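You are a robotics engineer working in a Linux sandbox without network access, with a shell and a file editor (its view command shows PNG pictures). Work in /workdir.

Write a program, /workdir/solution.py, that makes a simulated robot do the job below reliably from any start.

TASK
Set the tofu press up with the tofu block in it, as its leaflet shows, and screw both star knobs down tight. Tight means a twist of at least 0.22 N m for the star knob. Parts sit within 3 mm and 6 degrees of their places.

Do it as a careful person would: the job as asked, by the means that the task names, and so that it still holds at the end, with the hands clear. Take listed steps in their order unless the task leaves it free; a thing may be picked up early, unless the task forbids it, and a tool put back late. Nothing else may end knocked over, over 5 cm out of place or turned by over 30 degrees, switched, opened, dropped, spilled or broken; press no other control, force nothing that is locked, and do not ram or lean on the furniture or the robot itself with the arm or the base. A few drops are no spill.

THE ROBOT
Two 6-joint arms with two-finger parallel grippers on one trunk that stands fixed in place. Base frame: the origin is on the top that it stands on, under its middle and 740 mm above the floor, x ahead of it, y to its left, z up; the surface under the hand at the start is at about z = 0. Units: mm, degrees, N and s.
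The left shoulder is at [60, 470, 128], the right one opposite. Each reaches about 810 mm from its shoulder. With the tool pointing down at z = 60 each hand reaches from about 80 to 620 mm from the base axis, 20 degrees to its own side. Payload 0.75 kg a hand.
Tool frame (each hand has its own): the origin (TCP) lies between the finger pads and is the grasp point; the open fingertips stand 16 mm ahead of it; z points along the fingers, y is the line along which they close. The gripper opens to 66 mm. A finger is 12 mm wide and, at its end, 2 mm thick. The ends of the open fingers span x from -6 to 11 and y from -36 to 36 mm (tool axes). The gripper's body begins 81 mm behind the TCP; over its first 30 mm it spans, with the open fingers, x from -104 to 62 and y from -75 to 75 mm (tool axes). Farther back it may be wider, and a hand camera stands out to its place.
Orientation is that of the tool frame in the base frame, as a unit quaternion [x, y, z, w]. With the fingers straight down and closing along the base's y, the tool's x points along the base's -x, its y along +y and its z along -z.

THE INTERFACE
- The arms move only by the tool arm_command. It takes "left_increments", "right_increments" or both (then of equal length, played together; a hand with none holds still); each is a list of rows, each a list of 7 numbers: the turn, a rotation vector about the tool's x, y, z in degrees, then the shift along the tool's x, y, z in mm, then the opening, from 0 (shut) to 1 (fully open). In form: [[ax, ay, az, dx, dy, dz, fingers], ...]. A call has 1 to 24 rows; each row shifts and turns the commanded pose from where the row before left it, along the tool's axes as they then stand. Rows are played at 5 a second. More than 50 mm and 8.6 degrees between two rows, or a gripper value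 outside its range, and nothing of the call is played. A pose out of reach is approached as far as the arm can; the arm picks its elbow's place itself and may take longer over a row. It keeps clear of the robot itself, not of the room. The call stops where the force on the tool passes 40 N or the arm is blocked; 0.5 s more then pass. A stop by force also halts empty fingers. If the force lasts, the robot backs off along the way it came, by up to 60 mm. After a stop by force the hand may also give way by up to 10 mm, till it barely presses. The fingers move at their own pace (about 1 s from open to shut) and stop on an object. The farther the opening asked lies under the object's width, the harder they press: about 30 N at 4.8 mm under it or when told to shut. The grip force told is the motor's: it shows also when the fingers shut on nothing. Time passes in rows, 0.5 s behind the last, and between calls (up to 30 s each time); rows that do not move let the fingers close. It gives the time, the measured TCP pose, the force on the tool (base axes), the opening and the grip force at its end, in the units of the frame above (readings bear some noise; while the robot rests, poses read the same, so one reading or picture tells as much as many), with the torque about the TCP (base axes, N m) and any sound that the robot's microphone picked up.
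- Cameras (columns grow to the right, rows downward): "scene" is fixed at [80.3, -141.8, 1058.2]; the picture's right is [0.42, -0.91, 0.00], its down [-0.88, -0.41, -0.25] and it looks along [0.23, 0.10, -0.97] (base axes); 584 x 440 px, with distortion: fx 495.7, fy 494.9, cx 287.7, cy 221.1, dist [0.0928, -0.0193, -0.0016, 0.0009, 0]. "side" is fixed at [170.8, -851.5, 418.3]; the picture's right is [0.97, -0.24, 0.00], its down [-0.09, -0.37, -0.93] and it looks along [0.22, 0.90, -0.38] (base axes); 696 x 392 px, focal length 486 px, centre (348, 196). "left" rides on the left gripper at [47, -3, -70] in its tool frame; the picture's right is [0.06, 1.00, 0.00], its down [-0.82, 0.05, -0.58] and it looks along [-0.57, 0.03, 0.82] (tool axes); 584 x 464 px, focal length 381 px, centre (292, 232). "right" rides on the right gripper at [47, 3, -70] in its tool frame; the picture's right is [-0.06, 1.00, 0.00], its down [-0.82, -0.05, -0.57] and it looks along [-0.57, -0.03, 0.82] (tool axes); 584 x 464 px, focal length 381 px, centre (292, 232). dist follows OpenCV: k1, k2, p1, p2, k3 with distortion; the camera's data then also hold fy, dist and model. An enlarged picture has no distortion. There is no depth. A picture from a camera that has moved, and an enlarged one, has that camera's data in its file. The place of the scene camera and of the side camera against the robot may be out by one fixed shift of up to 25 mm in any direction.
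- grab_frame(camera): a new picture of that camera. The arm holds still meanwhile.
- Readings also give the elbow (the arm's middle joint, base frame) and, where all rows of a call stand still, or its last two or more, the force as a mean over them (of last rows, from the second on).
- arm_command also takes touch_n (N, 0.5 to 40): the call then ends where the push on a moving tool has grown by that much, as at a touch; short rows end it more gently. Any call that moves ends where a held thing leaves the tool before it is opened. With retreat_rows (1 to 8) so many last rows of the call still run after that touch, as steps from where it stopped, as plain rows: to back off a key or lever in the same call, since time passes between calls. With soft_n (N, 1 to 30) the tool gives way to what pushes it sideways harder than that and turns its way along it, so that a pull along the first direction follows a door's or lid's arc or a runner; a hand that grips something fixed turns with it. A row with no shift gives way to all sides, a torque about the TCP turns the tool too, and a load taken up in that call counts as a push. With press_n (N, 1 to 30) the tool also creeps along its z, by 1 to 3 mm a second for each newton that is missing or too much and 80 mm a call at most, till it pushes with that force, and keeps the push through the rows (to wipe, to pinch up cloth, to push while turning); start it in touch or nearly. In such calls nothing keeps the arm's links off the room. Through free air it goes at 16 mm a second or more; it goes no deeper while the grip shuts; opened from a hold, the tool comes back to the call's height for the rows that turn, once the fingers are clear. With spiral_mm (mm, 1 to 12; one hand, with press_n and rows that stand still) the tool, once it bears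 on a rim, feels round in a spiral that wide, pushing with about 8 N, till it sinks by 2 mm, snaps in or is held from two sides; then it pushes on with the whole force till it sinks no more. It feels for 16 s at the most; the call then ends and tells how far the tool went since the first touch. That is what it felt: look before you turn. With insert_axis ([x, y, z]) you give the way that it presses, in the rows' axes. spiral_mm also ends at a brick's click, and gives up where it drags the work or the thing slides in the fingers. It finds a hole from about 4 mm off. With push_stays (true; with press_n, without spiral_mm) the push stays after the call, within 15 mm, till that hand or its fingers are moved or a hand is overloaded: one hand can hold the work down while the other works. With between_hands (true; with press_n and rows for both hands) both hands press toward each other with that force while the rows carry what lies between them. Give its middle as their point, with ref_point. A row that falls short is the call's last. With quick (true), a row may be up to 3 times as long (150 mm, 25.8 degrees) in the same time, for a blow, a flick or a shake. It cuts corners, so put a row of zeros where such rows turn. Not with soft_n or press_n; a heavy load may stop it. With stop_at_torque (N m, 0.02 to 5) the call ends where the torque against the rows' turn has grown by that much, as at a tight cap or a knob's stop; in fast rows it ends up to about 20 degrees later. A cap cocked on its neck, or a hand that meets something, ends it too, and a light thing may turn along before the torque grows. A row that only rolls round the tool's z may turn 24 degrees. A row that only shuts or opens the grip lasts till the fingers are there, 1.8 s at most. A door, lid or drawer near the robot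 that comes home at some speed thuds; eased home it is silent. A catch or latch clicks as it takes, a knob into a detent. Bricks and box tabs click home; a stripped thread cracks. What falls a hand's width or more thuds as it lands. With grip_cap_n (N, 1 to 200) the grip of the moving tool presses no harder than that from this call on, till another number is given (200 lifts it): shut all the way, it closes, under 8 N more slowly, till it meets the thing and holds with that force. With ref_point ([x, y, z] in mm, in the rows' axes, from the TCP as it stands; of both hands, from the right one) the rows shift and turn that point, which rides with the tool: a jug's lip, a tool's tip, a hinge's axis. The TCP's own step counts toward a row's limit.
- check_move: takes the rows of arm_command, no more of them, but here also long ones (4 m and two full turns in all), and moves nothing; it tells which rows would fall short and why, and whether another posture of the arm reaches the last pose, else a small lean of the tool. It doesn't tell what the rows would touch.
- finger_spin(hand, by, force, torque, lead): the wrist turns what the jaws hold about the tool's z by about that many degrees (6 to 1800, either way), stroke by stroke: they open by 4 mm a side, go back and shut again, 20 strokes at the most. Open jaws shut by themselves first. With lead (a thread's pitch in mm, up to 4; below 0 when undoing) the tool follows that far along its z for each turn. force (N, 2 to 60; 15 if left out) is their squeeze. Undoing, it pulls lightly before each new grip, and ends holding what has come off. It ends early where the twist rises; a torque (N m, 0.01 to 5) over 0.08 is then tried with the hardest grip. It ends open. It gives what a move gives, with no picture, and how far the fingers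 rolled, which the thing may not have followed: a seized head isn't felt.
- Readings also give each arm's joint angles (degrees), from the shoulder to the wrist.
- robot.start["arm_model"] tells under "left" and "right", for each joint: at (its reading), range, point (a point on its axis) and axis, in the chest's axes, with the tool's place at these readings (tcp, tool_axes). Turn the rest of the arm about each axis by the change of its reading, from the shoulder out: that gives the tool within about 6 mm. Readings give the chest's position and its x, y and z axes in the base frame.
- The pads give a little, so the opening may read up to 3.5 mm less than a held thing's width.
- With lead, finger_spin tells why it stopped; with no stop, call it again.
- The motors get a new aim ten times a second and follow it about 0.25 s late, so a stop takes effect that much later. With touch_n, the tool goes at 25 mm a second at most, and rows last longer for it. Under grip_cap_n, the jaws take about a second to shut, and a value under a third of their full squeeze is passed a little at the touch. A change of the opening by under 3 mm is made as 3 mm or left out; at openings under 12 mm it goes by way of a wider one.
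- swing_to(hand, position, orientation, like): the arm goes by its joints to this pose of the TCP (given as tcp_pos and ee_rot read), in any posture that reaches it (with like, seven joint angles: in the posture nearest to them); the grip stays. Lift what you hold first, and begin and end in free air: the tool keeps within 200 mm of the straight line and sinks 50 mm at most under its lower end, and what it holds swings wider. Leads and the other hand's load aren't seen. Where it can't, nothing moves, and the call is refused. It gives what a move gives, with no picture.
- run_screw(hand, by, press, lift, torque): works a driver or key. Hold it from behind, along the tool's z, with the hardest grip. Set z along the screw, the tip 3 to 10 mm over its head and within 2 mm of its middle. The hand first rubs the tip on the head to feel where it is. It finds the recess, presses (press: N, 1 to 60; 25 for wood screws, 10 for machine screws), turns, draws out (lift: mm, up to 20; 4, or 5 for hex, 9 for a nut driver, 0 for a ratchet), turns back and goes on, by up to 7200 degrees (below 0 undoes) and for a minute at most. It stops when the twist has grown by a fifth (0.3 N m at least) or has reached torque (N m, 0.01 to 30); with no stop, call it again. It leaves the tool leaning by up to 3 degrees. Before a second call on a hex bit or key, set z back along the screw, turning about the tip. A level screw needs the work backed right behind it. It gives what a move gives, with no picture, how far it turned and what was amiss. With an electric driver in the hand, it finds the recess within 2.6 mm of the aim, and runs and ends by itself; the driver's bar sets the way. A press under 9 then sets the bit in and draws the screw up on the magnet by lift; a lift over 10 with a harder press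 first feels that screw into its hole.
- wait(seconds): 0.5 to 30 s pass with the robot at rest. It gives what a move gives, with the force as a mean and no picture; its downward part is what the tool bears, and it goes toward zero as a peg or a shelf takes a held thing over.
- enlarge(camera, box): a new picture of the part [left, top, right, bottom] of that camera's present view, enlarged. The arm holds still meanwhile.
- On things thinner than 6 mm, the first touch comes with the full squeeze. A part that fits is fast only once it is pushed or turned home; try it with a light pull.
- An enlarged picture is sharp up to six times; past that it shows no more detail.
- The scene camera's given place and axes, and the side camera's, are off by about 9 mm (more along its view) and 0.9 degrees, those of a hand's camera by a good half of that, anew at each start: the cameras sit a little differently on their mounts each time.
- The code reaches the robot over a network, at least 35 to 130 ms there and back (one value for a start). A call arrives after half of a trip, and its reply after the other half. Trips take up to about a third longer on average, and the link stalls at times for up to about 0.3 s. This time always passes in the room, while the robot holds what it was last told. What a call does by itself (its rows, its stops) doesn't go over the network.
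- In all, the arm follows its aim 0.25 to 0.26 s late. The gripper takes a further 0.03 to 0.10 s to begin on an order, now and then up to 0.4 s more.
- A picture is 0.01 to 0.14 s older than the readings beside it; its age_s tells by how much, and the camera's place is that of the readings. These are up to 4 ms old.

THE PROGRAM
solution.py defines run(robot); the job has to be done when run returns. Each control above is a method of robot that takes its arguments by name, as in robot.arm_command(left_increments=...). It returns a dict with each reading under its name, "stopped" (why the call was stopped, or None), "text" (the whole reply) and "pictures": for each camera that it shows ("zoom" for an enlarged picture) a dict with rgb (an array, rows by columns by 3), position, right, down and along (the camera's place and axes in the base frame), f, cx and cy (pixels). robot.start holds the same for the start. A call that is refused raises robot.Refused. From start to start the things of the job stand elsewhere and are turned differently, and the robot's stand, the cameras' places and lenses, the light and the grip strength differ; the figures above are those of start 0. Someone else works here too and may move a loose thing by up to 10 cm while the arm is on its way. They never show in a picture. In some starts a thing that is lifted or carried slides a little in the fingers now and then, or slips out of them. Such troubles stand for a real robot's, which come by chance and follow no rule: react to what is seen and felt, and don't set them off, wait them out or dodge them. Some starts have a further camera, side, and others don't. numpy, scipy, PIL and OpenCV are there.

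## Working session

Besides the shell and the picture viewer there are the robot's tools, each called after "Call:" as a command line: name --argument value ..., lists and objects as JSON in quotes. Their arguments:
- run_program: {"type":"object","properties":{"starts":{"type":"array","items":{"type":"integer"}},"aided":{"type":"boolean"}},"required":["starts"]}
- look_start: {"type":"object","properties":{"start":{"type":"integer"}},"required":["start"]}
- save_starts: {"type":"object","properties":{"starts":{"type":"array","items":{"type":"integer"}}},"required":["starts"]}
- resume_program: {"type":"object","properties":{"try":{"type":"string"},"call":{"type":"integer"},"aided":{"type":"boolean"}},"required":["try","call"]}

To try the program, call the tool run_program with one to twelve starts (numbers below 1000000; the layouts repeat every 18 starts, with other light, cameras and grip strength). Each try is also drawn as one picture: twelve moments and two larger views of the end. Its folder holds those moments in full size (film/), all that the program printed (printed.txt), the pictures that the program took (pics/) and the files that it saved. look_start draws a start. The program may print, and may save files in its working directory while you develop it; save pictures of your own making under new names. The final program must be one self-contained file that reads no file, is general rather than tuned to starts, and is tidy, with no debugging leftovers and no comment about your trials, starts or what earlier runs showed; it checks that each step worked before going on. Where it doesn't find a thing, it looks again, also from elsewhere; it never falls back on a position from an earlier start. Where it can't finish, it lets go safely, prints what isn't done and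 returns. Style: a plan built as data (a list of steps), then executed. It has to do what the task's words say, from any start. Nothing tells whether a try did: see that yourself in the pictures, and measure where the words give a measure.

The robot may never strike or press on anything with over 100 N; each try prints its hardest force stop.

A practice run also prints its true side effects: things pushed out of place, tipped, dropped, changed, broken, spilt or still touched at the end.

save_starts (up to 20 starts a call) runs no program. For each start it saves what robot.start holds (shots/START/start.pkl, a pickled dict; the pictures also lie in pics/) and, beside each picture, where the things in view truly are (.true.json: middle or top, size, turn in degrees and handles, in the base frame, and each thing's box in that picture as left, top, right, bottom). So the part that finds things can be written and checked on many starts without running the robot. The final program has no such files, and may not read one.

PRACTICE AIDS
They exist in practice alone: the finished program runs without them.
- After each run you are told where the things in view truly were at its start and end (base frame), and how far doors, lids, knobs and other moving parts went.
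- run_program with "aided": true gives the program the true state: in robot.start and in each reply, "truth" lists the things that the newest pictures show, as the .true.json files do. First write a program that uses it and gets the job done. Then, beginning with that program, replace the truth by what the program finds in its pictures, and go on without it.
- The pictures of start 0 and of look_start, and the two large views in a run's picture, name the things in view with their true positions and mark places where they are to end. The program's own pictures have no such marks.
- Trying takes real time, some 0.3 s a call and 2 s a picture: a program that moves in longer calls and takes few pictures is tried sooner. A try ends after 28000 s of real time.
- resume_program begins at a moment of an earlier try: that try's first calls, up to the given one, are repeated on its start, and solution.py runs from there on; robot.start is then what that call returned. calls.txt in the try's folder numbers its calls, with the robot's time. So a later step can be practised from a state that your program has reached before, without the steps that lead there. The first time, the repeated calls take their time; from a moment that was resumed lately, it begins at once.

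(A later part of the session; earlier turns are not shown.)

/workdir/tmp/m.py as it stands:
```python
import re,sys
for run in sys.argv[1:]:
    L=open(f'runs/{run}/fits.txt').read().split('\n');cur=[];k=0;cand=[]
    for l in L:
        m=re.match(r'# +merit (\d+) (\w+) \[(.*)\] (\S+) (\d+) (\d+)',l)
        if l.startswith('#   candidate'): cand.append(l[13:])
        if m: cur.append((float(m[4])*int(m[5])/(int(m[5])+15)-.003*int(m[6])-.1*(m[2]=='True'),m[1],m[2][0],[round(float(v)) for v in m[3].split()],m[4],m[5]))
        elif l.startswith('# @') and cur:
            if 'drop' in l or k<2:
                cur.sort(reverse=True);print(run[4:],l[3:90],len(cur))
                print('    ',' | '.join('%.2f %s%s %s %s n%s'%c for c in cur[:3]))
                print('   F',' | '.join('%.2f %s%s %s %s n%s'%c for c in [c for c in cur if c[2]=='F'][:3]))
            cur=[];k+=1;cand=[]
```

Call:
run_program --starts '[7,8,9,10]' --aided true

```text
start 7: the program ran to its end; ended at 688 s after 726 calls; force stops 0; side effects: none; picture: runs/083_start7/film.png
truly, at the start (base frame, mm): press base middle [174.0, 41.0, 66.0], turned -94.0 degrees; drip pan middle [273.0, 316.0, 11.0], turned -89.0 degrees; draining grid middle [39.0, 274.0, 19.0], turned -88.0 degrees; tofu block middle [296.0, 503.0, 25.0], turned -100.0 degrees; pressing board middle [321.0, -139.0, 17.0], turned -91.0 degrees; steel collar middle [196.0, -221.0, 4.0], turned -57.0 degrees; spacer sleeve middle [301.0, -321.0, 12.0], turned 109.0 degrees; steel collar middle [61.0, -90.0, 4.0], turned 163.0 degrees; spacer sleeve middle [291.0, 143.0, 12.0], turned 121.0 degrees; star knob middle [202.0, -405.0, 11.0], turned -18.0 degrees; star knob middle [421.0,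 -249.0, 11.0], turned -74.0 degrees; tofu press leaflet middle [527.0, 63.0, 133.0], turned -91.0 degrees; tofu dish middle [296.0, 503.0, 5.0], turned -100.0 degrees
truly, at the end (base frame, mm): press base middle [174.0, 41.0, 66.0], turned -94.0 degrees; drip pan middle [273.0, 316.0, 11.0], turned -89.0 degrees; draining grid middle [39.0, 274.0, 19.0], turned -88.0 degrees; tofu block middle [296.0, 503.0, 25.0], turned -100.0 degrees; pressing board middle [321.0, -139.0, 17.0], turned -91.0 degrees; steel collar middle [196.0, -221.0, 4.0], turned -57.0 degrees; spacer sleeve middle [330.0, 114.0, 12.0], turned -36.0 degrees; steel collar middle [61.0, -90.0, 4.0], turned 163.0 degrees; spacer sleeve middle [329.0, 174.0, 12.0], turned -20.0 degrees; star knob middle [183.0, -434.0, 18.0], turned 10.0 degrees; star knob middle [222.0, -150.0, 11.0], turned 112.0 degrees; tofu dish middle [296.0, 503.0, 5.0], turned -100.0 degrees; juice glass middle [297.0, -740.0, 43.0], turned -90.0 degrees; salt pot middle [207.0, -740.0, 21.0], turned -90.0 degrees; oil cruet middle [317.0, -840.0, 46.0], turned -90.0 degrees

start 8: the program ran to its end; ended at 760 s after 727 calls; force stops 0; side effects: none; picture: runs/083_start8/film.png
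truly, at the start (base frame, mm): press base middle [335.0, 62.0, 66.0], turned -86.0 degrees; drip pan middle [376.0, 301.0, 11.0], turned -54.0 degrees; draining grid middle [154.0, 258.0, 19.0], turned -3.0 degrees; tofu block middle [392.0, 486.0, 25.0], turned -91.0 degrees; pressing board middle [508.0, -257.0, 17.0], turned 179.0 degrees; steel collar middle [205.0, 135.0, 4.0], turned 21.0 degrees; spacer sleeve middle [276.0, -262.0, 12.0], turned -111.0 degrees; steel collar middle [185.0, 67.0, 4.0], turned 135.0 degrees; spacer sleeve middle [301.0, -164.0, 12.0], turned 85.0 degrees; star knob middle [182.0, -150.0, 11.0], turned -116.0 degrees; star knob middle [361.0, -134.0, 11.0], turned 137.0 degrees; tofu press leaflet middle [621.0, 33.0, 133.0], turned -87.0 degrees
truly, at the end (base frame, mm): press base middle [335.0, 62.0, 66.0], turned -86.0 degrees; drip pan middle [376.0, 301.0, 11.0], turned -54.0 degrees; draining grid middle [154.0, 258.0, 19.0], turned -3.0 degrees; tofu block middle [392.0, 486.0, 25.0], turned -91.0 degrees; pressing board middle [508.0, -257.0, 17.0], turned 179.0 degrees; steel collar middle [205.0, 135.0, 4.0], turned 21.0 degrees; spacer sleeve middle [128.0, 145.0, 12.0], turned 61.0 degrees; steel collar middle [185.0, 67.0, 4.0], turned 135.0 degrees; spacer sleeve middle [333.0, -165.0, 12.0], turned 68.0 degrees; star knob middle [363.0, -240.0, 11.0], turned 149.0 degrees; star knob middle [125.0, 78.0, 11.0], turned -61.0 degrees; tofu dish middle [392.0, 486.0, 5.0], turned -91.0 degrees; salt pot middle [307.0, -740.0, 21.0], turned -90.0 degrees; juice glass middle [397.0, -740.0, 43.0], turned -90.0 degrees; oil cruet middle [417.0, -840.0, 46.0], turned -90.0 degrees

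start 9: the program ran to its end; ended at 1223 s after 1017 calls; force stops 0; side effects: none; picture: runs/083_start9/film.png
truly, at the start (base frame, mm): press base middle [333.0, 94.0, 66.0], turned 93.0 degrees; drip pan middle [342.0, 300.0, 11.0], turned -90.0 degrees; draining grid middle [116.0, 195.0, 19.0], turned 64.0 degrees; tofu block middle [273.0, 468.0, 25.0], turned -97.0 degrees; pressing board middle [360.0, -215.0, 17.0], turned -97.0 degrees; steel collar middle [14.0, -196.0, 4.0], turned 104.0 degrees; spacer sleeve middle [239.0, -118.0, 12.0], turned 136.0 degrees; steel collar middle [209.0, -62.0, 4.0], turned 87.0 degrees; spacer sleeve middle [127.0, 80.0, 12.0], turned -124.0 degrees; star knob middle [264.0, -401.0, 11.0], turned -154.0 degrees; star knob middle [223.0, -285.0, 11.0], turned 42.0 degrees; tofu press leaflet middle [534.0, 48.0, 133.0], turned -90.0 degrees; tofu dish middle [273.0, 468.0, 5.0], turned -97.0 degrees
truly, at the end (base frame, mm): press base middle [333.0, 94.0, 66.0], turned 93.0 degrees; drip pan middle [342.0, 300.0, 11.0], turned -90.0 degrees; draining grid middle [116.0, 195.0, 19.0], turned 64.0 degrees; tofu block middle [273.0, 468.0, 25.0], turned -97.0 degrees; pressing board middle [360.0, -215.0, 17.0], turned -97.0 degrees; steel collar middle [14.0, -196.0, 4.0], turned 104.0 degrees; spacer sleeve middle [267.0, -139.0, 12.0], turned 177.0 degrees; steel collar middle [209.0, -62.0, 4.0], turned 87.0 degrees; spacer sleeve middle [130.0, 32.0, 12.0], turned -111.0 degrees; star knob middle [204.0, 116.0, 11.0], turned 154.0 degrees; star knob middle [141.0, -125.0, 11.0], turned 52.0 degrees; tofu dish middle [273.0, 468.0, 5.0], turned -97.0 degrees; juice glass middle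 [297.0, -740.0, 43.0], turned -90.0 degrees; salt pot middle [207.0, -740.0, 21.0], turned -90.0 degrees; oil cruet middle [317.0, -840.0, 46.0], turned -90.0 degrees; pepper shaker middle [137.0, -840.0, 31.0], turned -90.0 degrees
truly, parts that move: light switch rocker turns from -7 (shut) to 7 (open) degrees: 7 at the start, 7 to 7 on the way, 7 at the end

start 10: the program ran to its end; ended at 1081 s after 1007 calls; force stops 0; side effects: none; picture: runs/083_start10/film.png
truly, at the start (base frame, mm): press base middle [223.0, 10.0, 66.0], turned 76.0 degrees; drip pan middle [278.0, 260.0, 11.0], turned 179.0 degrees; draining grid middle [74.0, 250.0, 19.0], turned 145.0 degrees; tofu block middle [269.0, 453.0, 25.0], turned -120.0 degrees; pressing board middle [399.0, -330.0, 17.0], turned -12.0 degrees; steel collar middle [199.0, -269.0, 4.0], turned 71.0 degrees; spacer sleeve middle [168.0, -316.0, 12.0], turned 62.0 degrees; steel collar middle [33.0, -185.0, 4.0], turned -155.0 degrees; spacer sleeve middle [88.0, -115.0, 12.0], turned 42.0 degrees; star knob middle [355.0, -88.0, 11.0], turned 87.0 degrees; star knob middle [206.0, -454.0, 11.0], turned 139.0 degrees; tofu dish middle [269.0, 453.0, 5.0], turned -120.0 degrees; light switch rocker middle [634.0, 450.0, 453.0], turned to 7.0 degrees (shut -7.0, open 7.0)
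truly, at the end (base frame, mm): press base middle [223.0, 10.0, 66.0], turned 76.0 degrees; drip pan middle [278.0, 260.0, 11.0], turned 179.0 degrees; draining grid middle [74.0, 250.0, 19.0], turned 145.0 degrees; tofu block middle [269.0, 453.0, 25.0], turned -120.0 degrees; pressing board middle [399.0, -330.0, 17.0], turned -12.0 degrees; steel collar middle [199.0, -269.0, 4.0], turned 71.0 degrees; spacer sleeve middle [168.0, -316.0, 12.0], turned 62.0 degrees; steel collar middle [33.0, -185.0, 4.0], turned -155.0 degrees; spacer sleeve middle [88.0, -115.0, 12.0], turned 42.0 degrees; star knob middle [314.0, -185.0, 11.0], turned -174.0 degrees; star knob middle [218.0, -475.0, 14.0], turned 43.0 degrees; tofu dish middle [269.0, 453.0, 5.0], turned -120.0 degrees; juice glass middle [297.0, -790.0, 43.0], turned -90.0 degrees; salt pot middle [207.0, -790.0, 21.0], turned -90.0 degrees; light switch rocker middle [634.0, 450.0, 453.0], turned to 7.0 degrees (shut -7.0, open 7.0)
truly, parts that move: light switch rocker turns from -7 (shut) to 7 (open) degrees: 7 at the start, 7 to 7 on the way, 7 at the end
```

```bash
cd /workdir; grep -H "^# @" runs/083_*/fits.txt | sed 's/runs\/083_//; s/.fits.txt:# @//' | cut -c1-150
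```

```text
start10 after drop star knob found True tilt 57 true 56 off [ 0.  2. -3.] at [ 284. -217.   17.] call 167 cpu 75
start10  after turn star knob found True tilt 0 true 0 off [-0.  0.  0.] at [ 314. -185.   11.] call 261 cpu 128
start10 after drop star knob found True tilt 57 true 0 off [ 226. -386.   -6.] at [ 88. 201.  17.] call 580 cpu 396
start10 Setback the star knob is not where it was
start10  after turn star knob found True tilt 90 true 0 off [  61. -589.   -7.] at [253. 404.  18.] call 720 cpu 515
start10 Setback the star knob is not where it was
start10  after turn star knob found True tilt 90 true 0 off [  62. -590.   -7.] at [252. 405.  18.] call 862 cpu 645
start10 Setback the star knob is not where it was
start10  after turn star knob found True tilt 90 true 0 off [  61. -590.   -7.] at [253. 405.  18.] call 1006 cpu 777
start7 after drop star knob found True tilt 90 true 90 off [-4.  4. -0.] at [ 187. -438.   18.] call 154 cpu 74
start7 Setback no hand can take the star knob to its place
start7  after turn star knob found True tilt 90 true 90 off [-4.  4. -0.] at [ 187. -438.   18.] call 171 cpu 89
start7 Setback no hand can take the star knob to its place
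start7  after turn star knob found True tilt 90 true 90 off [-4.  4. -0.] at [ 187. -438.   18.] call 187 cpu 104
start7 Setback no hand can take the star knob to its place
start7  after turn star knob found True tilt 90 true 90 off [-4.  5. -0.] at [ 187. -439.   18.] call 203 cpu 119
start7 Setback no hand can take the star knob to its place
start7  after turn star knob found True tilt 90 true 90 off [-4.  5.  0.] at [ 187. -439.   18.] call 219 cpu 130
start7 Setback no hand can take the star knob to its place
start7  after turn star knob found True tilt 90 true 90 off [-4.  5.  0.] at [ 187. -439.   18.] call 235 cpu 142
start7 after drop star knob found True tilt 57 true 53 off [-4.  4. -4.] at [ 435. -274.   18.] call 336 cpu 186
start7 Setback the star knob is not where it was
start7  after turn star knob found True tilt 57 true 53 off [-4.  4. -4.] at [ 435. -274.   18.] call 420 cpu 248
start7  after turn star knob found True tilt 0 true 0 off [-4.  3.  0.] at [ 226. -153.   11.] call 474 cpu 255
start7 after drop spacer sleeve found True tilt 90 true 90 off [-3.  3.  0.] at [320.  69.  10.] call 565 cpu 262
start7  after turn spacer sleeve found True tilt 0 true 180 off [-3.  2. -0.] at [332. 172.  12.] call 619 cpu 291
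start7 after drop spacer sleeve found True tilt 90 true 90 off [-2.  5.  0.] at [ 333. -362.   10.] call 676 cpu 296
start7  after turn spacer sleeve found True tilt 0 true 0 off [-2.  3. -0.] at [332. 111.  12.] call 725 cpu 318
start8 after drop star knob found True tilt 57 true 0 off [ -77. -594.   -7.] at [438. 460.  18.] call 166 cpu 70
start8 Setback the star knob is not where it was
start8  after turn star knob found True tilt 57 true 56 off [ 0.  4. -1.] at [ 210. -189.   15.] call 366 cpu 220
start8  after turn star knob found True tilt 0 true 0 off [-3.  2.  0.] at [ 363. -229.   11.] call 412 cpu 225
start8 after drop star knob found True tilt 57 true 56 off [-2.  1. -3.] at [ 346. -193.   17.] call 478 cpu 239
start8  after turn star knob found True tilt 0 true 0 off [-3. -0.  0.] at [130.  81.  11.] call 564 cpu 276
start8 after drop spacer sleeve found True tilt 0 true 0 off [-2.  2. -0.] at [ 335. -167.   12.] call 618 cpu 281
start8 after drop spacer sleeve found True tilt 90 true 90 off [0. 3. 0.] at [ 364. -356.   10.] call 675 cpu 286
start8  after turn spacer sleeve found True tilt 0 true 180 off [-2. -0. -0.] at [130. 145.  12.] call 726 cpu 325
start9 after drop star knob found True tilt 180 true 180 off [6. 2. 1.] at [ 119. -331.   10.] call 162 cpu 73
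start9  after turn star knob found True tilt 90 true 90 off [4. 1. 1.] at [ 154. -134.   17.] call 238 cpu 136
start9 Setback the star knob is not where it was
start9  after turn star knob found True tilt 90 true 90 off [4. 0. 1.] at [ 154. -133.   17.] call 306 cpu 183
start9 Setback the star knob has shifted in the fingers
start9  after turn star knob found True tilt 90 true 90 off [3. 3. 0.] at [ 205. -180.   18.] call 460 cpu 298
start9  after turn star knob found True tilt 0 true 0 off [3. 0. 0.] at [ 138. -125.   11.] call 558 cpu 382
start9 after drop star knob found True tilt 180 true 180 off [6. 3. 1.] at [ 295. -344.   10.] call 658 cpu 434
start9  after turn star knob found True tilt 57 true 57 off [ 3.  3. -3.] at [ 250. -214.   17.] call 753 cpu 528
start9  after turn star knob found True tilt 0 true 0 off [-0. -0.  0.] at [204. 116.  11.] call 801 cpu 533
start9 after drop spacer sleeve found True tilt 90 true 90 off [1. 0. 0.] at [173.  75.  10.] call 858 cpu 537
start9  after turn spacer sleeve found True tilt 0 true 180 off [ 2. -0. -0.] at [128.  32.  12.] call 911 cpu 597
start9 after drop spacer sleeve found True tilt 90 true 90 off [3. 2. 0.] at [ 303. -153.   10.] call 970 cpu 602
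start9  after turn spacer sleeve found True tilt 0 true 0 off [3. 2. 0.] at [ 264. -141.   12.] call 1016 cpu 635
```

```bash
cd /workdir; sed -i 's/if .drop. in l or k<2:/if True:/; s/print(.   F.*//' tmp/m.py; python3 tmp/m.py 083_start8 083_start10 083_start7 083_start9 | paste - - | grep knob | sed 's/after//; s/star knob found//; s/off.*call.*  \([0-9]*\)\t/\1/; s/  */ /g; s/off[^\t]*\t//' | cut -c1-175; grep -H "^fit.*knob BAD" runs/083_start{7,9}/fits.txt | cut -c10-150 | head -20
```

```text
start8 drop True tilt 57 true 0  0.59 57F [436, 460, 0] 0.88 n32 | 0.57 57F [436, 457, 0] 0.84 n32 | 0.56 90F [395, -50, 0] 0.78 n40
start8 turn True tilt 57 true 56  0.67 57F [207, -191, -6] 0.77 n135 | 0.66 57F [213, -188, -4] 0.76 n135 | 0.65 57F [213, -188, -4] 0.76 n135
start8 turn True tilt 0 true 0  0.69 0F [363, -229, -1] 0.85 n66
start8 drop True tilt 57 true 56  0.69 57F [348, -197, -1] 0.85 n71 | 0.46 57F [342, -198, 0] 0.56 n72 | 0.41 57F [342, -197, 0] 0.53 n72
start8 turn True tilt 0 true 0  0.72 0F [130, 81, -1] 0.9 n62
start10 drop True tilt 57 true 56  0.56 57F [283, -213, -1] 0.71 n62 | 0.55 57F [285, -220, 0] 0.71 n62 | 0.55 57F [283, -216, 0] 0.69 n62
start10 turn True tilt 0 true 0  0.66 0F [314, -185, 0] 0.82 n61 | 0.65 0F [314, -185, 0] 0.82 n61 | 0.58 0F [314, -185, 0] 0.75 n61
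start10 drop True tilt 57 true 0  0.67 57F [90, 205, 0] 0.85 n60 | 0.60 57F [93, 202, -1] 0.8 n50 | 0.60 57F [93, 207, -1] 0.83 n41
start10 turn True tilt 90 true 0  0.57 90F [255, 406, 0] 0.75 n48 | 0.56 90F [255, 407, 0] 0.73 n51 | 0.52 90F [255, 407, 0] 0.71 n51
start10 turn True tilt 90 true 0  0.58 90F [255, 407, 0] 0.75 n52 | 0.57 90F [254, 407, 0] 0.75 n51 | 0.57 90F [248, 411, 0] 0.86 n35
start10 turn True tilt 90 true 0  0.59 90F [254, 408, 0] 0.77 n52 | 0.57 90F [255, 408, 0] 0.75 n51 | 0.57 90F [254, 408, 0] 0.79 n48
start7 drop True tilt 90 true 90  0.63 90F [188, -439, -1] 0.77 n70 | 0.62 90F [189, -439, -1] 0.77 n70 | 0.61 90F [188, -439, -1] 0.79 n71
start7 drop True tilt 57 true 53  0.64 57F [434, -275, 0] 0.82 n56 | 0.61 57F [438, -273, 0] 0.8 n55 | 0.60 57F [438, -273, 0] 0.78 n55
start7 turn True tilt 57 true 53  0.64 57F [434, -275, 0] 0.82 n56 | 0.64 57F [434, -275, 0] 0.82 n56 | 0.61 57F [438, -273, 0] 0.8 n55
start7 turn True tilt 0 true 0  0.73 0F [226, -153, -1] 0.95 n61
start9 drop True tilt 180 true 180  0.66 180F [119, -331, 0] 0.8 n87 | 0.65 180F [119, -331, -1] 0.78 n87 | 0.65 180F [119, -331, 0] 0.76 n88
start9 turn True tilt 90 true 90  0.72 90F [158, -131, 0] 0.92 n59 | 0.52 57F [263, 402, 0] 0.71 n45 | 0.46 57F [257, 404, 0] 0.63 n46
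start9 turn True tilt 90 true 90  0.73 90F [157, -131, 0] 0.93 n59 | 0.50 57F [263, 403, 0] 0.69 n45 | 0.50 57F [258, 404, 0] 0.69 n45
start9 turn True tilt 90 true 90  0.61 90F [202, -180, 0] 0.76 n67 | 0.61 90F [206, -179, -1] 0.78 n67 | 0.61 90F [205, -179, -1] 0.74 n68
start9 turn True tilt 0 true 0  0.63 0F [138, -125, 0] 0.79 n61 | 0.62 0F [138, -125, 0] 0.8 n61 | 0.59 0F [138, -125, 0] 0.75 n61
start9 drop True tilt 180 true 180  0.64 180F [295, -344, -1] 0.76 n82 | 0.61 180F [295, -344, -1] 0.72 n83 | 0.58 180F [295, -344, -1] 0.72 n83
start9 turn True tilt 57 true 57  0.64 57F [249, -210, 0] 0.84 n56 | 0.63 57F [249, -214, 0] 0.8 n56 | 0.51 57F [250, -212, 0] 0.64 n58
start9 turn True tilt 0 true 0  0.71 0F [204, 116, -1] 0.9 n58
start7/fits.txt:fit108 right star knob BAD sh 0.54 n 255 sur 6.6 rot [-1.21  1.42 -1.81] pos [ 1.13 -1.78 -1.41] TRUE-est [-4.  5. -3.] tilt 
start7/fits.txt:fit123 right star knob BAD sh 0.24 n 127 sur 4.7 rot [ 0.11  0.1  -0.33] pos [ 1.36 -0.19  0.22] TRUE-est [-6.  3. -4.] tilt 
start9/fits.txt:fit007 scene star knob BAD sh 0.30 n 61 sur 0.1 rot [ 0.   -0.   -2.94] pos [ 0.78 -0.6  -0.52] TRUE-est [  30. -226.    1.] 
start9/fits.txt:fit008 scene star knob BAD sh 0.31 n 58 sur 0.0 rot [-0.   -0.   -1.94] pos [ 2.39 -0.42  0.04] TRUE-est [  29. -227.    0.] 
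start9/fits.txt:fit009 scene star knob BAD sh 0.32 n 59 sur 0.0 rot [-0.   -0.   -1.13] pos [ 1.4  -0.5   0.06] TRUE-est [  30. -226.    0.] 
start9/fits.txt:fit011 scene star knob BAD sh 0.28 n 61 sur 0.0 rot [-0.   -0.   -0.43] pos [ 1.2  -0.88  0.28] TRUE-est [  28. -226.    0.] 
start9/fits.txt:fit012 scene star knob BAD sh 0.24 n 58 sur 0.0 rot [ 0.   -0.   -2.22] pos [-0.72 -1.01  0.03] TRUE-est [  30. -226.    0.] 
start9/fits.txt:fit013 scene star knob BAD sh 0.36 n 59 sur 0.0 rot [-0.    0.    0.28] pos [-1.11 -2.24  0.18] TRUE-est [  30. -225.    0.] 
start9/fits.txt:fit014 scene star knob BAD sh 0.29 n 59 sur 0.3 rot [ 0.   -0.01 -5.13] pos [ 0.73 -0.45 -0.51] TRUE-est [220. -91.   1.] til
start9/fits.txt:fit015 scene star knob BAD sh 0.28 n 61 sur 0.1 rot [ 0.  -0.  -2.7] pos [ 2.62 -1.13 -0.25] TRUE-est [218. -90.   1.] tilt 0
start9/fits.txt:fit016 scene star knob BAD sh 0.29 n 58 sur 0.0 rot [-0.   -0.    0.64] pos [ 2.18 -1.18 -0.08] TRUE-est [219. -90.   0.] til
start9/fits.txt:fit057 right star knob BAD sh 0.48 n 287 sur 5.3 rot [0.19 0.23 0.13] pos [ 1.85  0.91 -1.33] TRUE-est [ 4. -1.  2.] tilt 90
start9/fits.txt:fit073 left star knob BAD sh 0.37 n 179 sur 4.2 rot [-0.05 -0.03  4.63] pos [ 0.27 -4.46  1.29] TRUE-est [ 3. -0. -1.] tilt 9
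start9/fits.txt:fit077 left star knob BAD sh 0.54 n 264 sur 3.2 rot [2.02 0.33 0.  ] pos [-1.97 -0.5   0.08] TRUE-est [6. 1. 2.] tilt 90
start9/fits.txt:fit078 left star knob BAD sh 0.53 n 264 sur 1.0 rot [2.05 0.36 0.01] pos [-2.02 -0.49  0.08] TRUE-est [6. 1. 2.] tilt 90
start9/fits.txt:fit084 scene star knob BAD sh 0.71 n 14 sur 0.2 rot [-0.05  0.03  0.54] pos [3.04 0.63 0.09] TRUE-est [ 5.  2. -1.] tilt 90
```

```bash
cd /workdir && ls && ls src old && wc -l src/* old/solution_079.py && diff -rq src old/src_079
```

```text
build.py
cal.py
cal2.py
cal3.py
devlib.py
dims.py
dims2.py
drift.py
ed.py
ev.py
exp
final.py
fing.py
fit1.py
kl
kt
lg
mk.py
mont.py
mv
old
pics
plan_test.py
replay1.py
runs
shots
smoke.py
solution.py
src
start0
t1.py
t2.py
t3.py
t4.py
t5.py
t6.py
t7.py
tmp
tools_list.py
tools_mont.py
tools_reach.py
old:
devlib.py
h_job_v1.py
solution_076.py
solution_079.py
src
src_048
src_055
src_060
src_069
src_075
src_078
src_079
src_before_press

src:
a_geometry.py
b_shapes.py
c_vision.py
d_parts.py
e_belief.py
f_rig.py
g_survey.py
h_handler.py
i_job.py
j_knobs.py
k_plan.py
   122 src/a_geometry.py
   138 src/b_shapes.py
   349 src/c_vision.py
   208 src/d_parts.py
   200 src/e_belief.py
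   291 src/f_rig.py
   160 src/g_survey.py
   325 src/h_handler.py
   199 src/i_job.py
   243 src/j_knobs.py
    88 src/k_plan.py
  2197 old/solution_079.py
  4520 total
Files src/a_geometry.py and old/src_079/a_geometry.py differ
Files src/b_shapes.py and old/src_079/b_shapes.py differ
Files src/d_parts.py and old/src_079/d_parts.py differ
Files src/e_belief.py and old/src_079/e_belief.py differ
Files src/f_rig.py and old/src_079/f_rig.py differ
Files src/g_survey.py and old/src_079/g_survey.py differ
Files src/h_handler.py and old/src_079/h_handler.py differ
Files src/i_job.py and old/src_079/i_job.py differ
```

```bash
cd /workdir && cat src/a_geometry.py src/b_shapes.py src/d_parts.py
```

```text
"""Sets up the tofu press with the tofu block in it and screws both star knobs tight.

Shapes of the parts are matched to the edges in the pictures, and one Kalman filter learns from these matches where
the parts are and how far the arms and the cameras stand off their readings. The job itself is PLAN, at the end of
the file: each step checks its own result and is done again, after a fresh look round, where it did not work.

Lengths are in mm, forces in N and angles in radians unless they are multiplied by DEG. A pose is a 4 x 4 matrix.
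"""
import contextlib
import functools
import itertools
import time
from collections import Counter, namedtuple

import cv2
import numpy as np
from scipy.spatial import ConvexHull
from scipy.spatial.transform import Rotation

X, Y, Z = np.eye(3)
DEG = np.pi / 180


# ---------------------------------------------------------------- geometry

def unit(v):
    v = np.asarray(v, float)
    return v / np.maximum(np.linalg.norm(v, axis=-1, keepdims=True), 1e-9)


def norm(v):
    return float(np.linalg.norm(v))


def turn(vector):
    """Rotation matrix of a rotation vector in radians."""
    return Rotation.from_rotvec(vector).as_matrix()


def turn_of(matrix):
    return Rotation.from_matrix(matrix).as_rotvec()


def frame(rot=None, pos=(0, 0, 0)):
    out = np.eye(4)
    if rot is not None:
        out[:3, :3] = rot
    out[:3, 3] = pos
    return out


def flat(x, y, yaw=0.0, z=0.0):
    return frame(turn(Z * yaw), (x, y, z))


def inverse(pose):
    return frame(pose[:3, :3].T, -pose[:3, :3].T @ pose[:3, 3])


def apply(pose, points):
    return np.asarray(points, float) @ pose[:3, :3].T + pose[:3, 3]


def moved(pose, step):
    """The pose turned about its own origin by step[:3] and shifted by step[3:], in world axes."""
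    return frame(turn(step[:3]) @ pose[:3, :3], pose[:3, 3] + step[3:])


def step_between(start, end):
    return np.r_[turn_of(end[:3, :3] @ start[:3, :3].T), end[:3, 3] - start[:3, 3]]


def shifted(pose, shift):
    return frame(pose[:3, :3], pose[:3, 3] + shift)


def turned_about(pose, vector, point):
    rot = turn(vector)
    return frame(rot, point - rot @ point) @ pose


def lever(arm):
    """Carries a step (turn, shift) from one point of a rigid thing to the point that lies arm farther."""
    out = np.eye(6)
    out[3:, :3] = np.cross(np.eye(3), arm).T
    return out


def yaw_of(pose):
    return float(np.arctan2(pose[1, 0], pose[0, 0]))


def tilt_of(pose):
    return float(np.arccos(np.clip(pose[2, 2], -1, 1)))


def wrap(angle, period=2 * np.pi):
    return (angle + period / 2) % period - period / 2


def heading(angle):
    return np.array([np.cos(angle), np.sin(angle), 0.0])


def bearing(start, end):
    return float(np.arctan2(end[1] - start[1], end[0] - start[0]))


def pointing_down(facing, lean=0.0):
    """Axes of a tool whose camera looks toward the heading facing, and whose fingers lean that way."""
    return turn(Z * facing) @ np.diag([-1.0, 1, -1]) @ turn(-Y * lean)


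def spread(tilt, yaw, across, height):
    """Covariance of a pose from its standard deviations in degrees and mm."""
    return np.diag(np.square([tilt * DEG, tilt * DEG, yaw * DEG, across, across, height]) + 1e-12)




def cheapest(options, default=None):
    return min(options, key=lambda option: option[0], default=default)
# ---------------------------------------------------------------- shapes

ANY, WOOD, GREEN, BRIGHT, DARK = range(5)


class Shape:
    """A rigid thing as points along its rounded edges, and as convex solids that hide and block."""

    def __init__(self):
        self.rows = np.zeros((0, 16))
        self.solids, self.corners = [], np.zeros((0, 3))

    def cloud(self):
        """Points on the surface, about 5 mm apart along the edges, for finding clearances."""
        points = np.vstack([self.rows[:, :3] + self.rows[:, 12:13] * unit(self.rows[:, 6:9] + self.rows[:, 9:12]),
                            self.corners])
        return points[np.unique(np.round(points / 5), axis=0, return_index=True)[1]]

    def bounds(self):
        return self.cloud.min(0), self.cloud.max(0)

    def looks(self):
        return sorted(set(self.rows[:, 13]) - {ANY})

    def edge(self, points, tangent, face_a, face_b, radius, look, spacing, crease=True):
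        rows = np.zeros((len(points), 16))
        rows[:, 0:3], rows[:, 3:6], rows[:, 6:9], rows[:, 9:12] = points, tangent, face_a, face_b
        rows[:, 12:] = radius, look, spacing, crease
        self.rows = np.vstack([self.rows, rows])

    def line(self, start, end, face_a, face_b, radius, look, crease=True, spacing=1.5, weight=1.0):
        start, end = np.asarray(start, float), np.asarray(end, float)
        count = int(norm(end - start) / spacing)
        if count:
            along = (np.arange(count)[:, None] + 0.5) / count
            self.edge(start + along * (end - start), unit(end - start), face_a, face_b, radius, look,
                      spacing * weight, crease)

    def rim(self, points, normals, z, up, radius, look, spacing, crease=True):
        """A level edge along an outline; up is 1 where the level face looks up, -1 where it looks down."""
        self.edge(points - radius * normals + Z * (z - up * radius), np.cross(Z, normals), Z * up, normals,
                  radius, look, spacing, crease)

    def block(self, size, z0, z1, corner=0.0, bevel=0.0, at=(0, 0), look=ANY, edges="tbv", hollow=False, solid=True):
        """An upright block with rounded corners; edges picks its top, bottom and vertical ones."""
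        half = np.array([size[0] / 2 - corner, size[1] / 2 - corner, 0])
        middle = np.array([at[0], at[1], 0.0])
        spacing = 1.5 if half.any() else 0.6
        points, normals = [], []
        for k in range(4):
            out, onward = heading(k * np.pi / 2), heading((k + 1) * np.pi / 2)
            pivot = middle + half * (out + onward)
            length = 2 * abs(half @ onward)
            for s in np.arange(2.0, length - 1.9, spacing):
                points.append(pivot + corner * out - s * onward)
                normals.append(out)
            count = int(corner * np.pi / 2 / spacing) if corner > 2.5 else 0
            for a in (k + (np.arange(count) + 0.5) / max(count, 1)) * np.pi / 2:
                points.append(pivot + corner * heading(a))
                normals.append(heading(a))
            if "v" in edges:
                self.line(pivot + Z * (z0 + bevel + 0.5), pivot + Z * (z1 - bevel - 0.5), out, onward, corner, look,
                          crease=corner < 2.5, spacing=spacing)
        points, normals = np.array(points), np.array(normals) * (-1 if hollow else 1)
        if "t" in edges:
            self.rim(points, normals, z1, 1, bevel, look, spacing)
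        if "b" in edges:
            self.rim(points, normals, z0, -1, bevel, look, spacing)
        if solid and not hollow:
            self.solid(size, z0, z1, corner, 0.3 * bevel + 0.15, at)

    def lathe(self, profile, at=(0, 0), look=ANY, spacing=0.5):
        """A turned surface through (radius, z) points, listed with the material on the left."""
        profile, middle = np.array(profile, float), np.array([at[0], at[1], 0.0])
        faces = unit(np.diff(profile, axis=0))[:, ::-1] * [1, -1]
        for (radius, z), before, after in zip(profile[1:-1], faces[:-1], faces[1:]):
            count = int(2 * np.pi * radius / spacing)
            out = np.array([heading(a) for a in np.arange(count) * 2 * np.pi / count])
            self.edge(middle + radius * out + z * Z, np.cross(Z, out), before[0] * out + before[1] * Z,
                      after[0] * out + after[1] * Z, 0, look, spacing)
        for (radius, z0), (_, z1), face in zip(profile[:-1], profile[1:], faces):
            for k in range(4 if face[0] > 0.999 else 0):
                self.line(middle + Z * (z0 + 0.3), middle + Z * (z1 - 0.3), heading(k * np.pi / 2),
                          heading((k + 1) * np.pi / 2), radius, look, crease=False, spacing=spacing)

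    def solid(self, size, z0, z1, corner=0.0, inset=0.15, at=(0, 0)):
        count = 4 if corner < 0.3 else 8 if corner < 0.4 * min(size) else 24
        sides = np.array([heading(a) for a in np.arange(count) * 2 * np.pi / count])
        reach = np.abs(sides[:, :2]) @ (np.array(size) / 2 - corner) + corner + sides[:, :2] @ np.array(at, float)
        self.solids.append((np.vstack([sides, Z, -Z]), np.r_[reach, z1, -z0] - inset))

    def hull(self, points):
        planes = np.unique(ConvexHull(points).equations.round(4), axis=0)
        self.solids.append((planes[:, :3], -planes[:, 3]))
        self.corners = np.vstack([self.corners, points])

    def box(self, xs, ys, zs):
        self.hull(list(itertools.product(xs, ys, zs)))

    def placed(self, pose):
        """The same thing, described in a frame in which it has this pose."""
        out, back = Shape(), pose[:3, :3].T
        out.rows = np.hstack([apply(pose, self.rows[:, :3]), self.rows[:, 3:12] @ np.kron(np.eye(3), back),
                              self.rows[:, 12:]])
        out.solids = [(normals @ back, reach + normals @ back @ pose[:3, 3]) for normals, reach in self.solids]
        return out

    def distance(self, points, within):
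        """A lower bound of the least distance from the points, or within where that is less."""
        low, high = self.bounds
        points = points[np.all((points > low - within - 3) & (points < high + within + 3), axis=1)]
        if not len(points):
            return within
        return min([within] + [float((points @ normals.T - reach).max(1).min()) for normals, reach in self.solids])


def hidden(points, eye, solids):
    """Which of the points cannot be seen from eye; all are given in the solids' frame."""
    out = np.zeros(len(points), bool)
    rays = eye - points
    for normals, reach in solids:
        room = reach - points @ normals.T
        rate = rays @ normals.T
        rate[np.abs(rate) < 1e-9] = 1e-9
        when = room / rate
        out |= np.where(rate < 0, when, 0).max(1).clip(0.002) < np.where(rate > 0, when, 1).min(1).clip(None, 1)
    return out




def clearance(body, other, within=30.0):
    there = inverse(other.pose) @ body.pose
    return min(other.shape.distance(apply(there, body.shape.cloud), within),
               body.shape.distance(apply(inverse(there), other.shape.cloud), within))
# ---------------------------------------------------------------- the parts of the press (mm)

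BASE_TOP, ROD_AT, ROD_TOP = 20.0, 90.0, 132.5


def base_shape():
    shape = Shape()
    shape.block((224, 140), 7.8, BASE_TOP, corner=2, bevel=2, look=WOOD)
    shape.block((221.5, 137), 0, 7.8, corner=0.5, bevel=0.5, edges="b")
    shape.block((153, 117), BASE_TOP, BASE_TOP + 5, corner=0.4, bevel=0.4, edges="tb", solid=False)
    shape.block((143, 107), BASE_TOP, BASE_TOP + 5, bevel=0.4, edges="tb", hollow=True)
    for side in (1, -1):
        shape.solid((153, 5), BASE_TOP, BASE_TOP + 5, inset=0.3, at=(0, side * 56))
        shape.solid((5, 117), BASE_TOP, BASE_TOP + 5, inset=0.3, at=(side * 74, 0))
        at = (side * ROD_AT, 0)
        shape.lathe([(3.9, BASE_TOP), (3.9, ROD_TOP - 0.9), (3.0, ROD_TOP), (0, ROD_TOP)], at)
        shape.solid((8, 8), BASE_TOP, ROD_TOP - 0.5, 4, 0.3, at)
    return shape


def pan_shape():
    shape = Shape()
    shape.block((140, 104), 0, 22, corner=8, bevel=0.8, look=BRIGHT, edges="t", solid=False)
    shape.block((140, 104), 0, 22, corner=8, bevel=4, look=BRIGHT, edges="bv", solid=False)
    shape.block((134, 98), 0, 22, corner=5, bevel=0.8, edges="t", hollow=True)
    shape.solid((140, 104), 0, 3, 8, 1.4)
    for side in (1, -1):
        shape.solid((128, 3), 2, 22, inset=0.5, at=(0, side * 50.5))
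        shape.solid((3, 92), 2, 22, inset=0.5, at=(side * 68.5, 0))
    return shape


def grid_shape():
    shape = Shape()
    shape.block((128, 88), 0, 8, corner=0.8, bevel=0.8, look=GREEN)
    for side in (1, -1):
        shape.block((4.5, 32), 7, 38, corner=1.5, bevel=1.5, at=(side * 56.6, 0), look=GREEN, edges="tv")
        for gap in range(-3, 4):
            y = gap * 11.44 + side * 2.5
            shape.line((-53, y, 7.2), (53, y, 7.2), Z, -side * Y, 0.8, ANY, weight=0.3)
    return shape


def tofu_shape(width=56.0):
    shape = Shape()
    shape.block((98, width), 0, 42, corner=2.4, bevel=2.4, look=BRIGHT)
    return shape


def board_shape():
    shape = Shape()
    shape.block((216, 80), 0, 14, look=WOOD)
    shape.block((80, 18), 13, 34, corner=2.5, bevel=2.5, edges="tv")
    for side in (1, -1):
        shape.lathe([(9, 14), (5, 14), (5, 0)], (side * ROD_AT, 0))
    return shape


def ring_shape(diameter, height):
    shape, outer = Shape(), diameter / 2
    shape.lathe([(4.5, 0), (outer - 0.6, 0), (outer, 0.6), (outer, height - 0.6), (outer - 0.6, height),
                 (5.1, height), (4.5, height - 0.6), (4.5, 0)])
    shape.solid((diameter, diameter), 0, height - 0.4, outer, 0.3)
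    return shape


def knob_shape():
    shape, angles = Shape(), np.arange(240) * np.pi / 120
    outline = np.array([(17.85 + 2.15 * np.cos(5 * a)) * heading(a) for a in angles])
    normals = np.cross(unit(np.roll(outline, -1, 0) - np.roll(outline, 1, 0)), Z)
    shape.rim(outline, normals, 21.4, 1, 1.8, DARK, 0.5)
    shape.rim(outline, normals, 12, -1, 1.8, DARK, 0.5)
    shape.lathe([(0, 0), (9.85, 0), (9.85, 12)], look=DARK)
    shape.lathe([(4.2, 8), (4.2, 0), (9.85, 0)])
    shape.solid((31, 31), 12, 21.4, 15.5, 0.7)
    shape.solid((19.7, 19.7), 0, 12, 9.85, 0.3)
    for lobe in range(5):
        shape.solid((12, 12), 12, 21.4, 6, 0.7, 14 * heading(lobe * 72 * DEG)[:2])
    return shape




def leaflet_shape():
    """The leaning leaflet; its origin is the middle of its lower edge and x points away from the robot."""
    shape, up = Shape(), unit([134, 0, 265])
    front = np.cross(up, Y)
    shape.line((0, -210, 1), (0, 210, 1), front, -up, 0, BRIGHT, spacing=6)
    for side in (1, -1):
        shape.line((0, side * 210, 0), (134, side * 210, 265), unit(front + side * Y * 0.1),
                   unit(side * Y * 0.1 - front), 0, BRIGHT, spacing=6)
    shape.hull([(x, y, z) for x, z in ((0, 0), (134, 267), (145, 267), (200, 0)) for y in (-212, 212)])
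    return shape


def column_shape(*tiers):
    """A part of the robot's stand, from (diameter, height) pairs."""
    shape = Shape()
    for diameter, height in tiers:
        shape.block((diameter, diameter), 0, height, corner=diameter / 2, edges="t")
    return shape


Grip = namedtuple("Grip", "tip facing width cost cant")
Sign = namedtuple("Sign", "look level outline angles cell area", defaults=[((-80, -620), (740, 660))])
Kind = namedtuple("Kind", "name shape height round sign grips spare foot spins tilt symmetry wobble",
                  defaults=((), 0, 0, (0,), 0, 1, 0))


def grips(tips, facings, width, cost=0.0, cants=(0,)):
    """Ways to grip: where the fingertips go, which way the camera faces, how wide the part is there.

    A cant tips the hand toward one finger; the part follows as the fingers shut.
    """
    return [Grip(np.array(tip, float), facing * DEG, width, cost, frame(turn(X * cant * DEG)))
            for tip, facing, cant in itertools.product(tips, facings, cants)]


def resting(kind, rot):
    """The pose in which a part that is turned like this touches the table, with its middle over the origin."""
    middle = rot @ Z * kind.height / 2
    return frame(rot, (-middle[0], -middle[1], -(kind.shape.cloud @ rot[2]).min()))


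def overturned(kind, tilt, roll, tip, width, **changes):
    """The same part as it may lie after a fall: rolled about its own axis, which leans toward x."""
    shape = kind.shape.placed(resting(kind, turn(Y * tilt * DEG) @ turn(Z * roll * DEG)))
    return kind._replace(shape=shape, height=shape.bounds[1][2], grips=grips([tip], (0, 180), width), tilt=tilt,
                         **changes)


AROUND = range(0, 360, 30)
HALF_TURN = np.arange(0, 180, 5) * DEG
LOWER_EDGE = np.array([((0, y), (-1, 0)) for y in range(-208, 209, 2)]
                      + [((x, k * 210), (0, k)) for x in range(2, 22) for k in (1, -1)], float).swapaxes(0, 1)
PAN_RIM = np.concatenate([oblong(132, 96), oblong(142, 106) * [[[1]], [[-1]]]], axis=1)
HOLE = Sign(ANY, 16, circle(4.5), [0.0], 1.2)

LEAFLET = Kind("leaflet", leaflet_shape(), 265, False,
               Sign(BRIGHT, 0, LOWER_EDGE, np.arange(-20, 21, 2) * DEG, 3, ((300, -450), (610, 550))))
BASE = Kind("base", base_shape(), ROD_TOP, False, Sign(WOOD, 15, oblong(226, 142), HALF_TURN, 3))
PAN = Kind("drip pan", pan_shape(), 22, False, Sign(ANY, 22, PAN_RIM, np.arange(0, 180, 3) * DEG, 2),
           grips([(-38, 50.5, 8.5), (-38, -50.5, 8.5)], [0], 3) + grips([(38, 50.5, 8.5), (38, -50.5, 8.5)], [180], 3)
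           + grips([(0, 50.5, 8.5), (0, -50.5, 8.5)], (0, 180), 3, 3.0), spare=22)
GRID = Kind("draining grid", grid_shape(), 38, False, Sign(GREEN, 7, oblong(129, 89), HALF_TURN, 3),
            grips([(56.6, 0, 19)], [180], 32) + grips([(-56.6, 0, 19)], [0], 32)
            + grips([(56.6, 0, 19)], [0], 32, 2.0) + grips([(-56.6, 0, 19)], [180], 32, 2.0)
            + grips([(56.6, 0, 21), (-56.6, 0, 21)], (90, 270), 4.5, 2.0)
            + grips([(56.6, 0, 27), (-56.6, 0, 27)], (90, 270), 4.5, 2.6), spare=20)
TOFU = Kind("tofu block", tofu_shape(), 42, False, Sign(BRIGHT, 44, oblong(98, 56), HALF_TURN, 3),
            grips([(0, 0, 15)], (0, 180), 56) + grips([(6, 0, 15), (-6, 0, 15)], (0, 180), 56, 1.5)
            + grips([(0, 0, 15)], (0, 180), 56, 1.5, (7, -7)), spare=10, foot=4)
BOARD = Kind("pressing board", board_shape(), 34, False, Sign(WOOD, 8, oblong(218, 83), HALF_TURN, 3),
             grips([(0, 0, 17)], (0, 180), 18) + grips([(15, 0, 17), (-15, 0, 17)], (0, 180), 18, 1.0), spare=22)
COLLAR = Kind("steel collar", ring_shape(30, 8), 8, True, HOLE._replace(level=8), grips([(0, 0, 1.0)], AROUND, 30), 16)
SLEEVE = Kind("spacer sleeve", ring_shape(20, 24), 24, True, HOLE._replace(level=24),
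              grips([(0, 0, 7)], AROUND, 20), 18)
KNOB = Kind("star knob", knob_shape(), 21.4, True, Sign(DARK, 17, circle(18.5), [0.0], 2),
            grips([(0, 0, 8)], range(0, 360, 36), 38.8), 16, spins=(0, 24, 48))
OVERTURNED = [
    overturned(SLEEVE, 90, 0, (0, 0, 3), 20, sign=Sign(BRIGHT, 12, circle(11.5), [0.0], 1.5), spins=range(0, 180, 30),
               symmetry=2),
    overturned(KNOB, 180, 36, (0, 0, 12.5), 19.7, sign=KNOB.sign._replace(level=6), spare=32, symmetry=5),
    *(overturned(KNOB, tilt, roll, tip, 38.8, sign=KNOB.sign._replace(outline=circle(16)), spins=AROUND, wobble=8)
      for tilt, tip in ((57, (1.5, 0, 12)), (90, (5, 0, 11))) for roll in (36, 12, 60)),
]
INVENTORY = [LEAFLET, BASE, BOARD, PAN, GRID, TOFU, KNOB, KNOB, COLLAR, COLLAR, SLEEVE, SLEEVE]


# ---------------------------------------------------------------- the gripper (tool frame, mm)

FULL_GAP, FINGERTIP = 66.0, 16.0


def finger_outline(gap):
    """The edges of both fingers that the hand's own camera sees against the room."""
    shape, eye = Shape(), np.array([47.0, 0, -70])
    edges = [((7.9, 2.8, 14.4), (16.0, 18.3, -24), X), ((-1.0, -0.07, 15.9), (5.0, 0.08, 16.2), Z),
             ((-2.85, 0.15, 14.4), (-16.2, 3.74, -24), -Y)]
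    for side, (start, end, outward) in itertools.product((1, -1), edges):
        start, end = ((np.array(p) + Y * gap / 2) * [1, side, 1] for p in (start, end))
        sight = unit(eye - start)
        normal = unit(np.cross(end - start, sight))
        normal *= np.sign(normal @ (outward * [1, side, 1]))
        shape.line(start, end, unit(normal + sight), unit(normal - sight), 0, DARK, spacing=0.3)
    return shape


@functools.lru_cache(None)
def finger_shape(gap, margin=0.0):
    shape = Shape()
    sections = ((FINGERTIP + margin, -3.5, 7.6, 2.2), (-24, -16.5, 17, 18.5), (-48, -27, 28, 23), (-78, -23, 23, 22))
    for side in (1, -1):
        shape.hull([(x, side * (y + gap / 2), z) for z, low, high, thick in sections
                    for x in (low - margin, high + margin) for y in (-margin, thick + margin)])
    return shape


@functools.lru_cache(None)
def hand_shape(gap):
    shape = Shape()
    shape.solids, shape.corners = list(finger_shape(gap).solids), finger_shape(gap).corners
    shape.box((-22, 22), (-76, 76), (-100, -76))
    shape.box((-32, 32), (-76, 76), (-104, -97))
    shape.box((20, 64), (-14, 14), (-97, -69))
    shape.box((-116, -20), (-23, 23), (-140, -94))
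    shape.box((-36, 36), (-36, 36), (-235, -100))
    return shape
```

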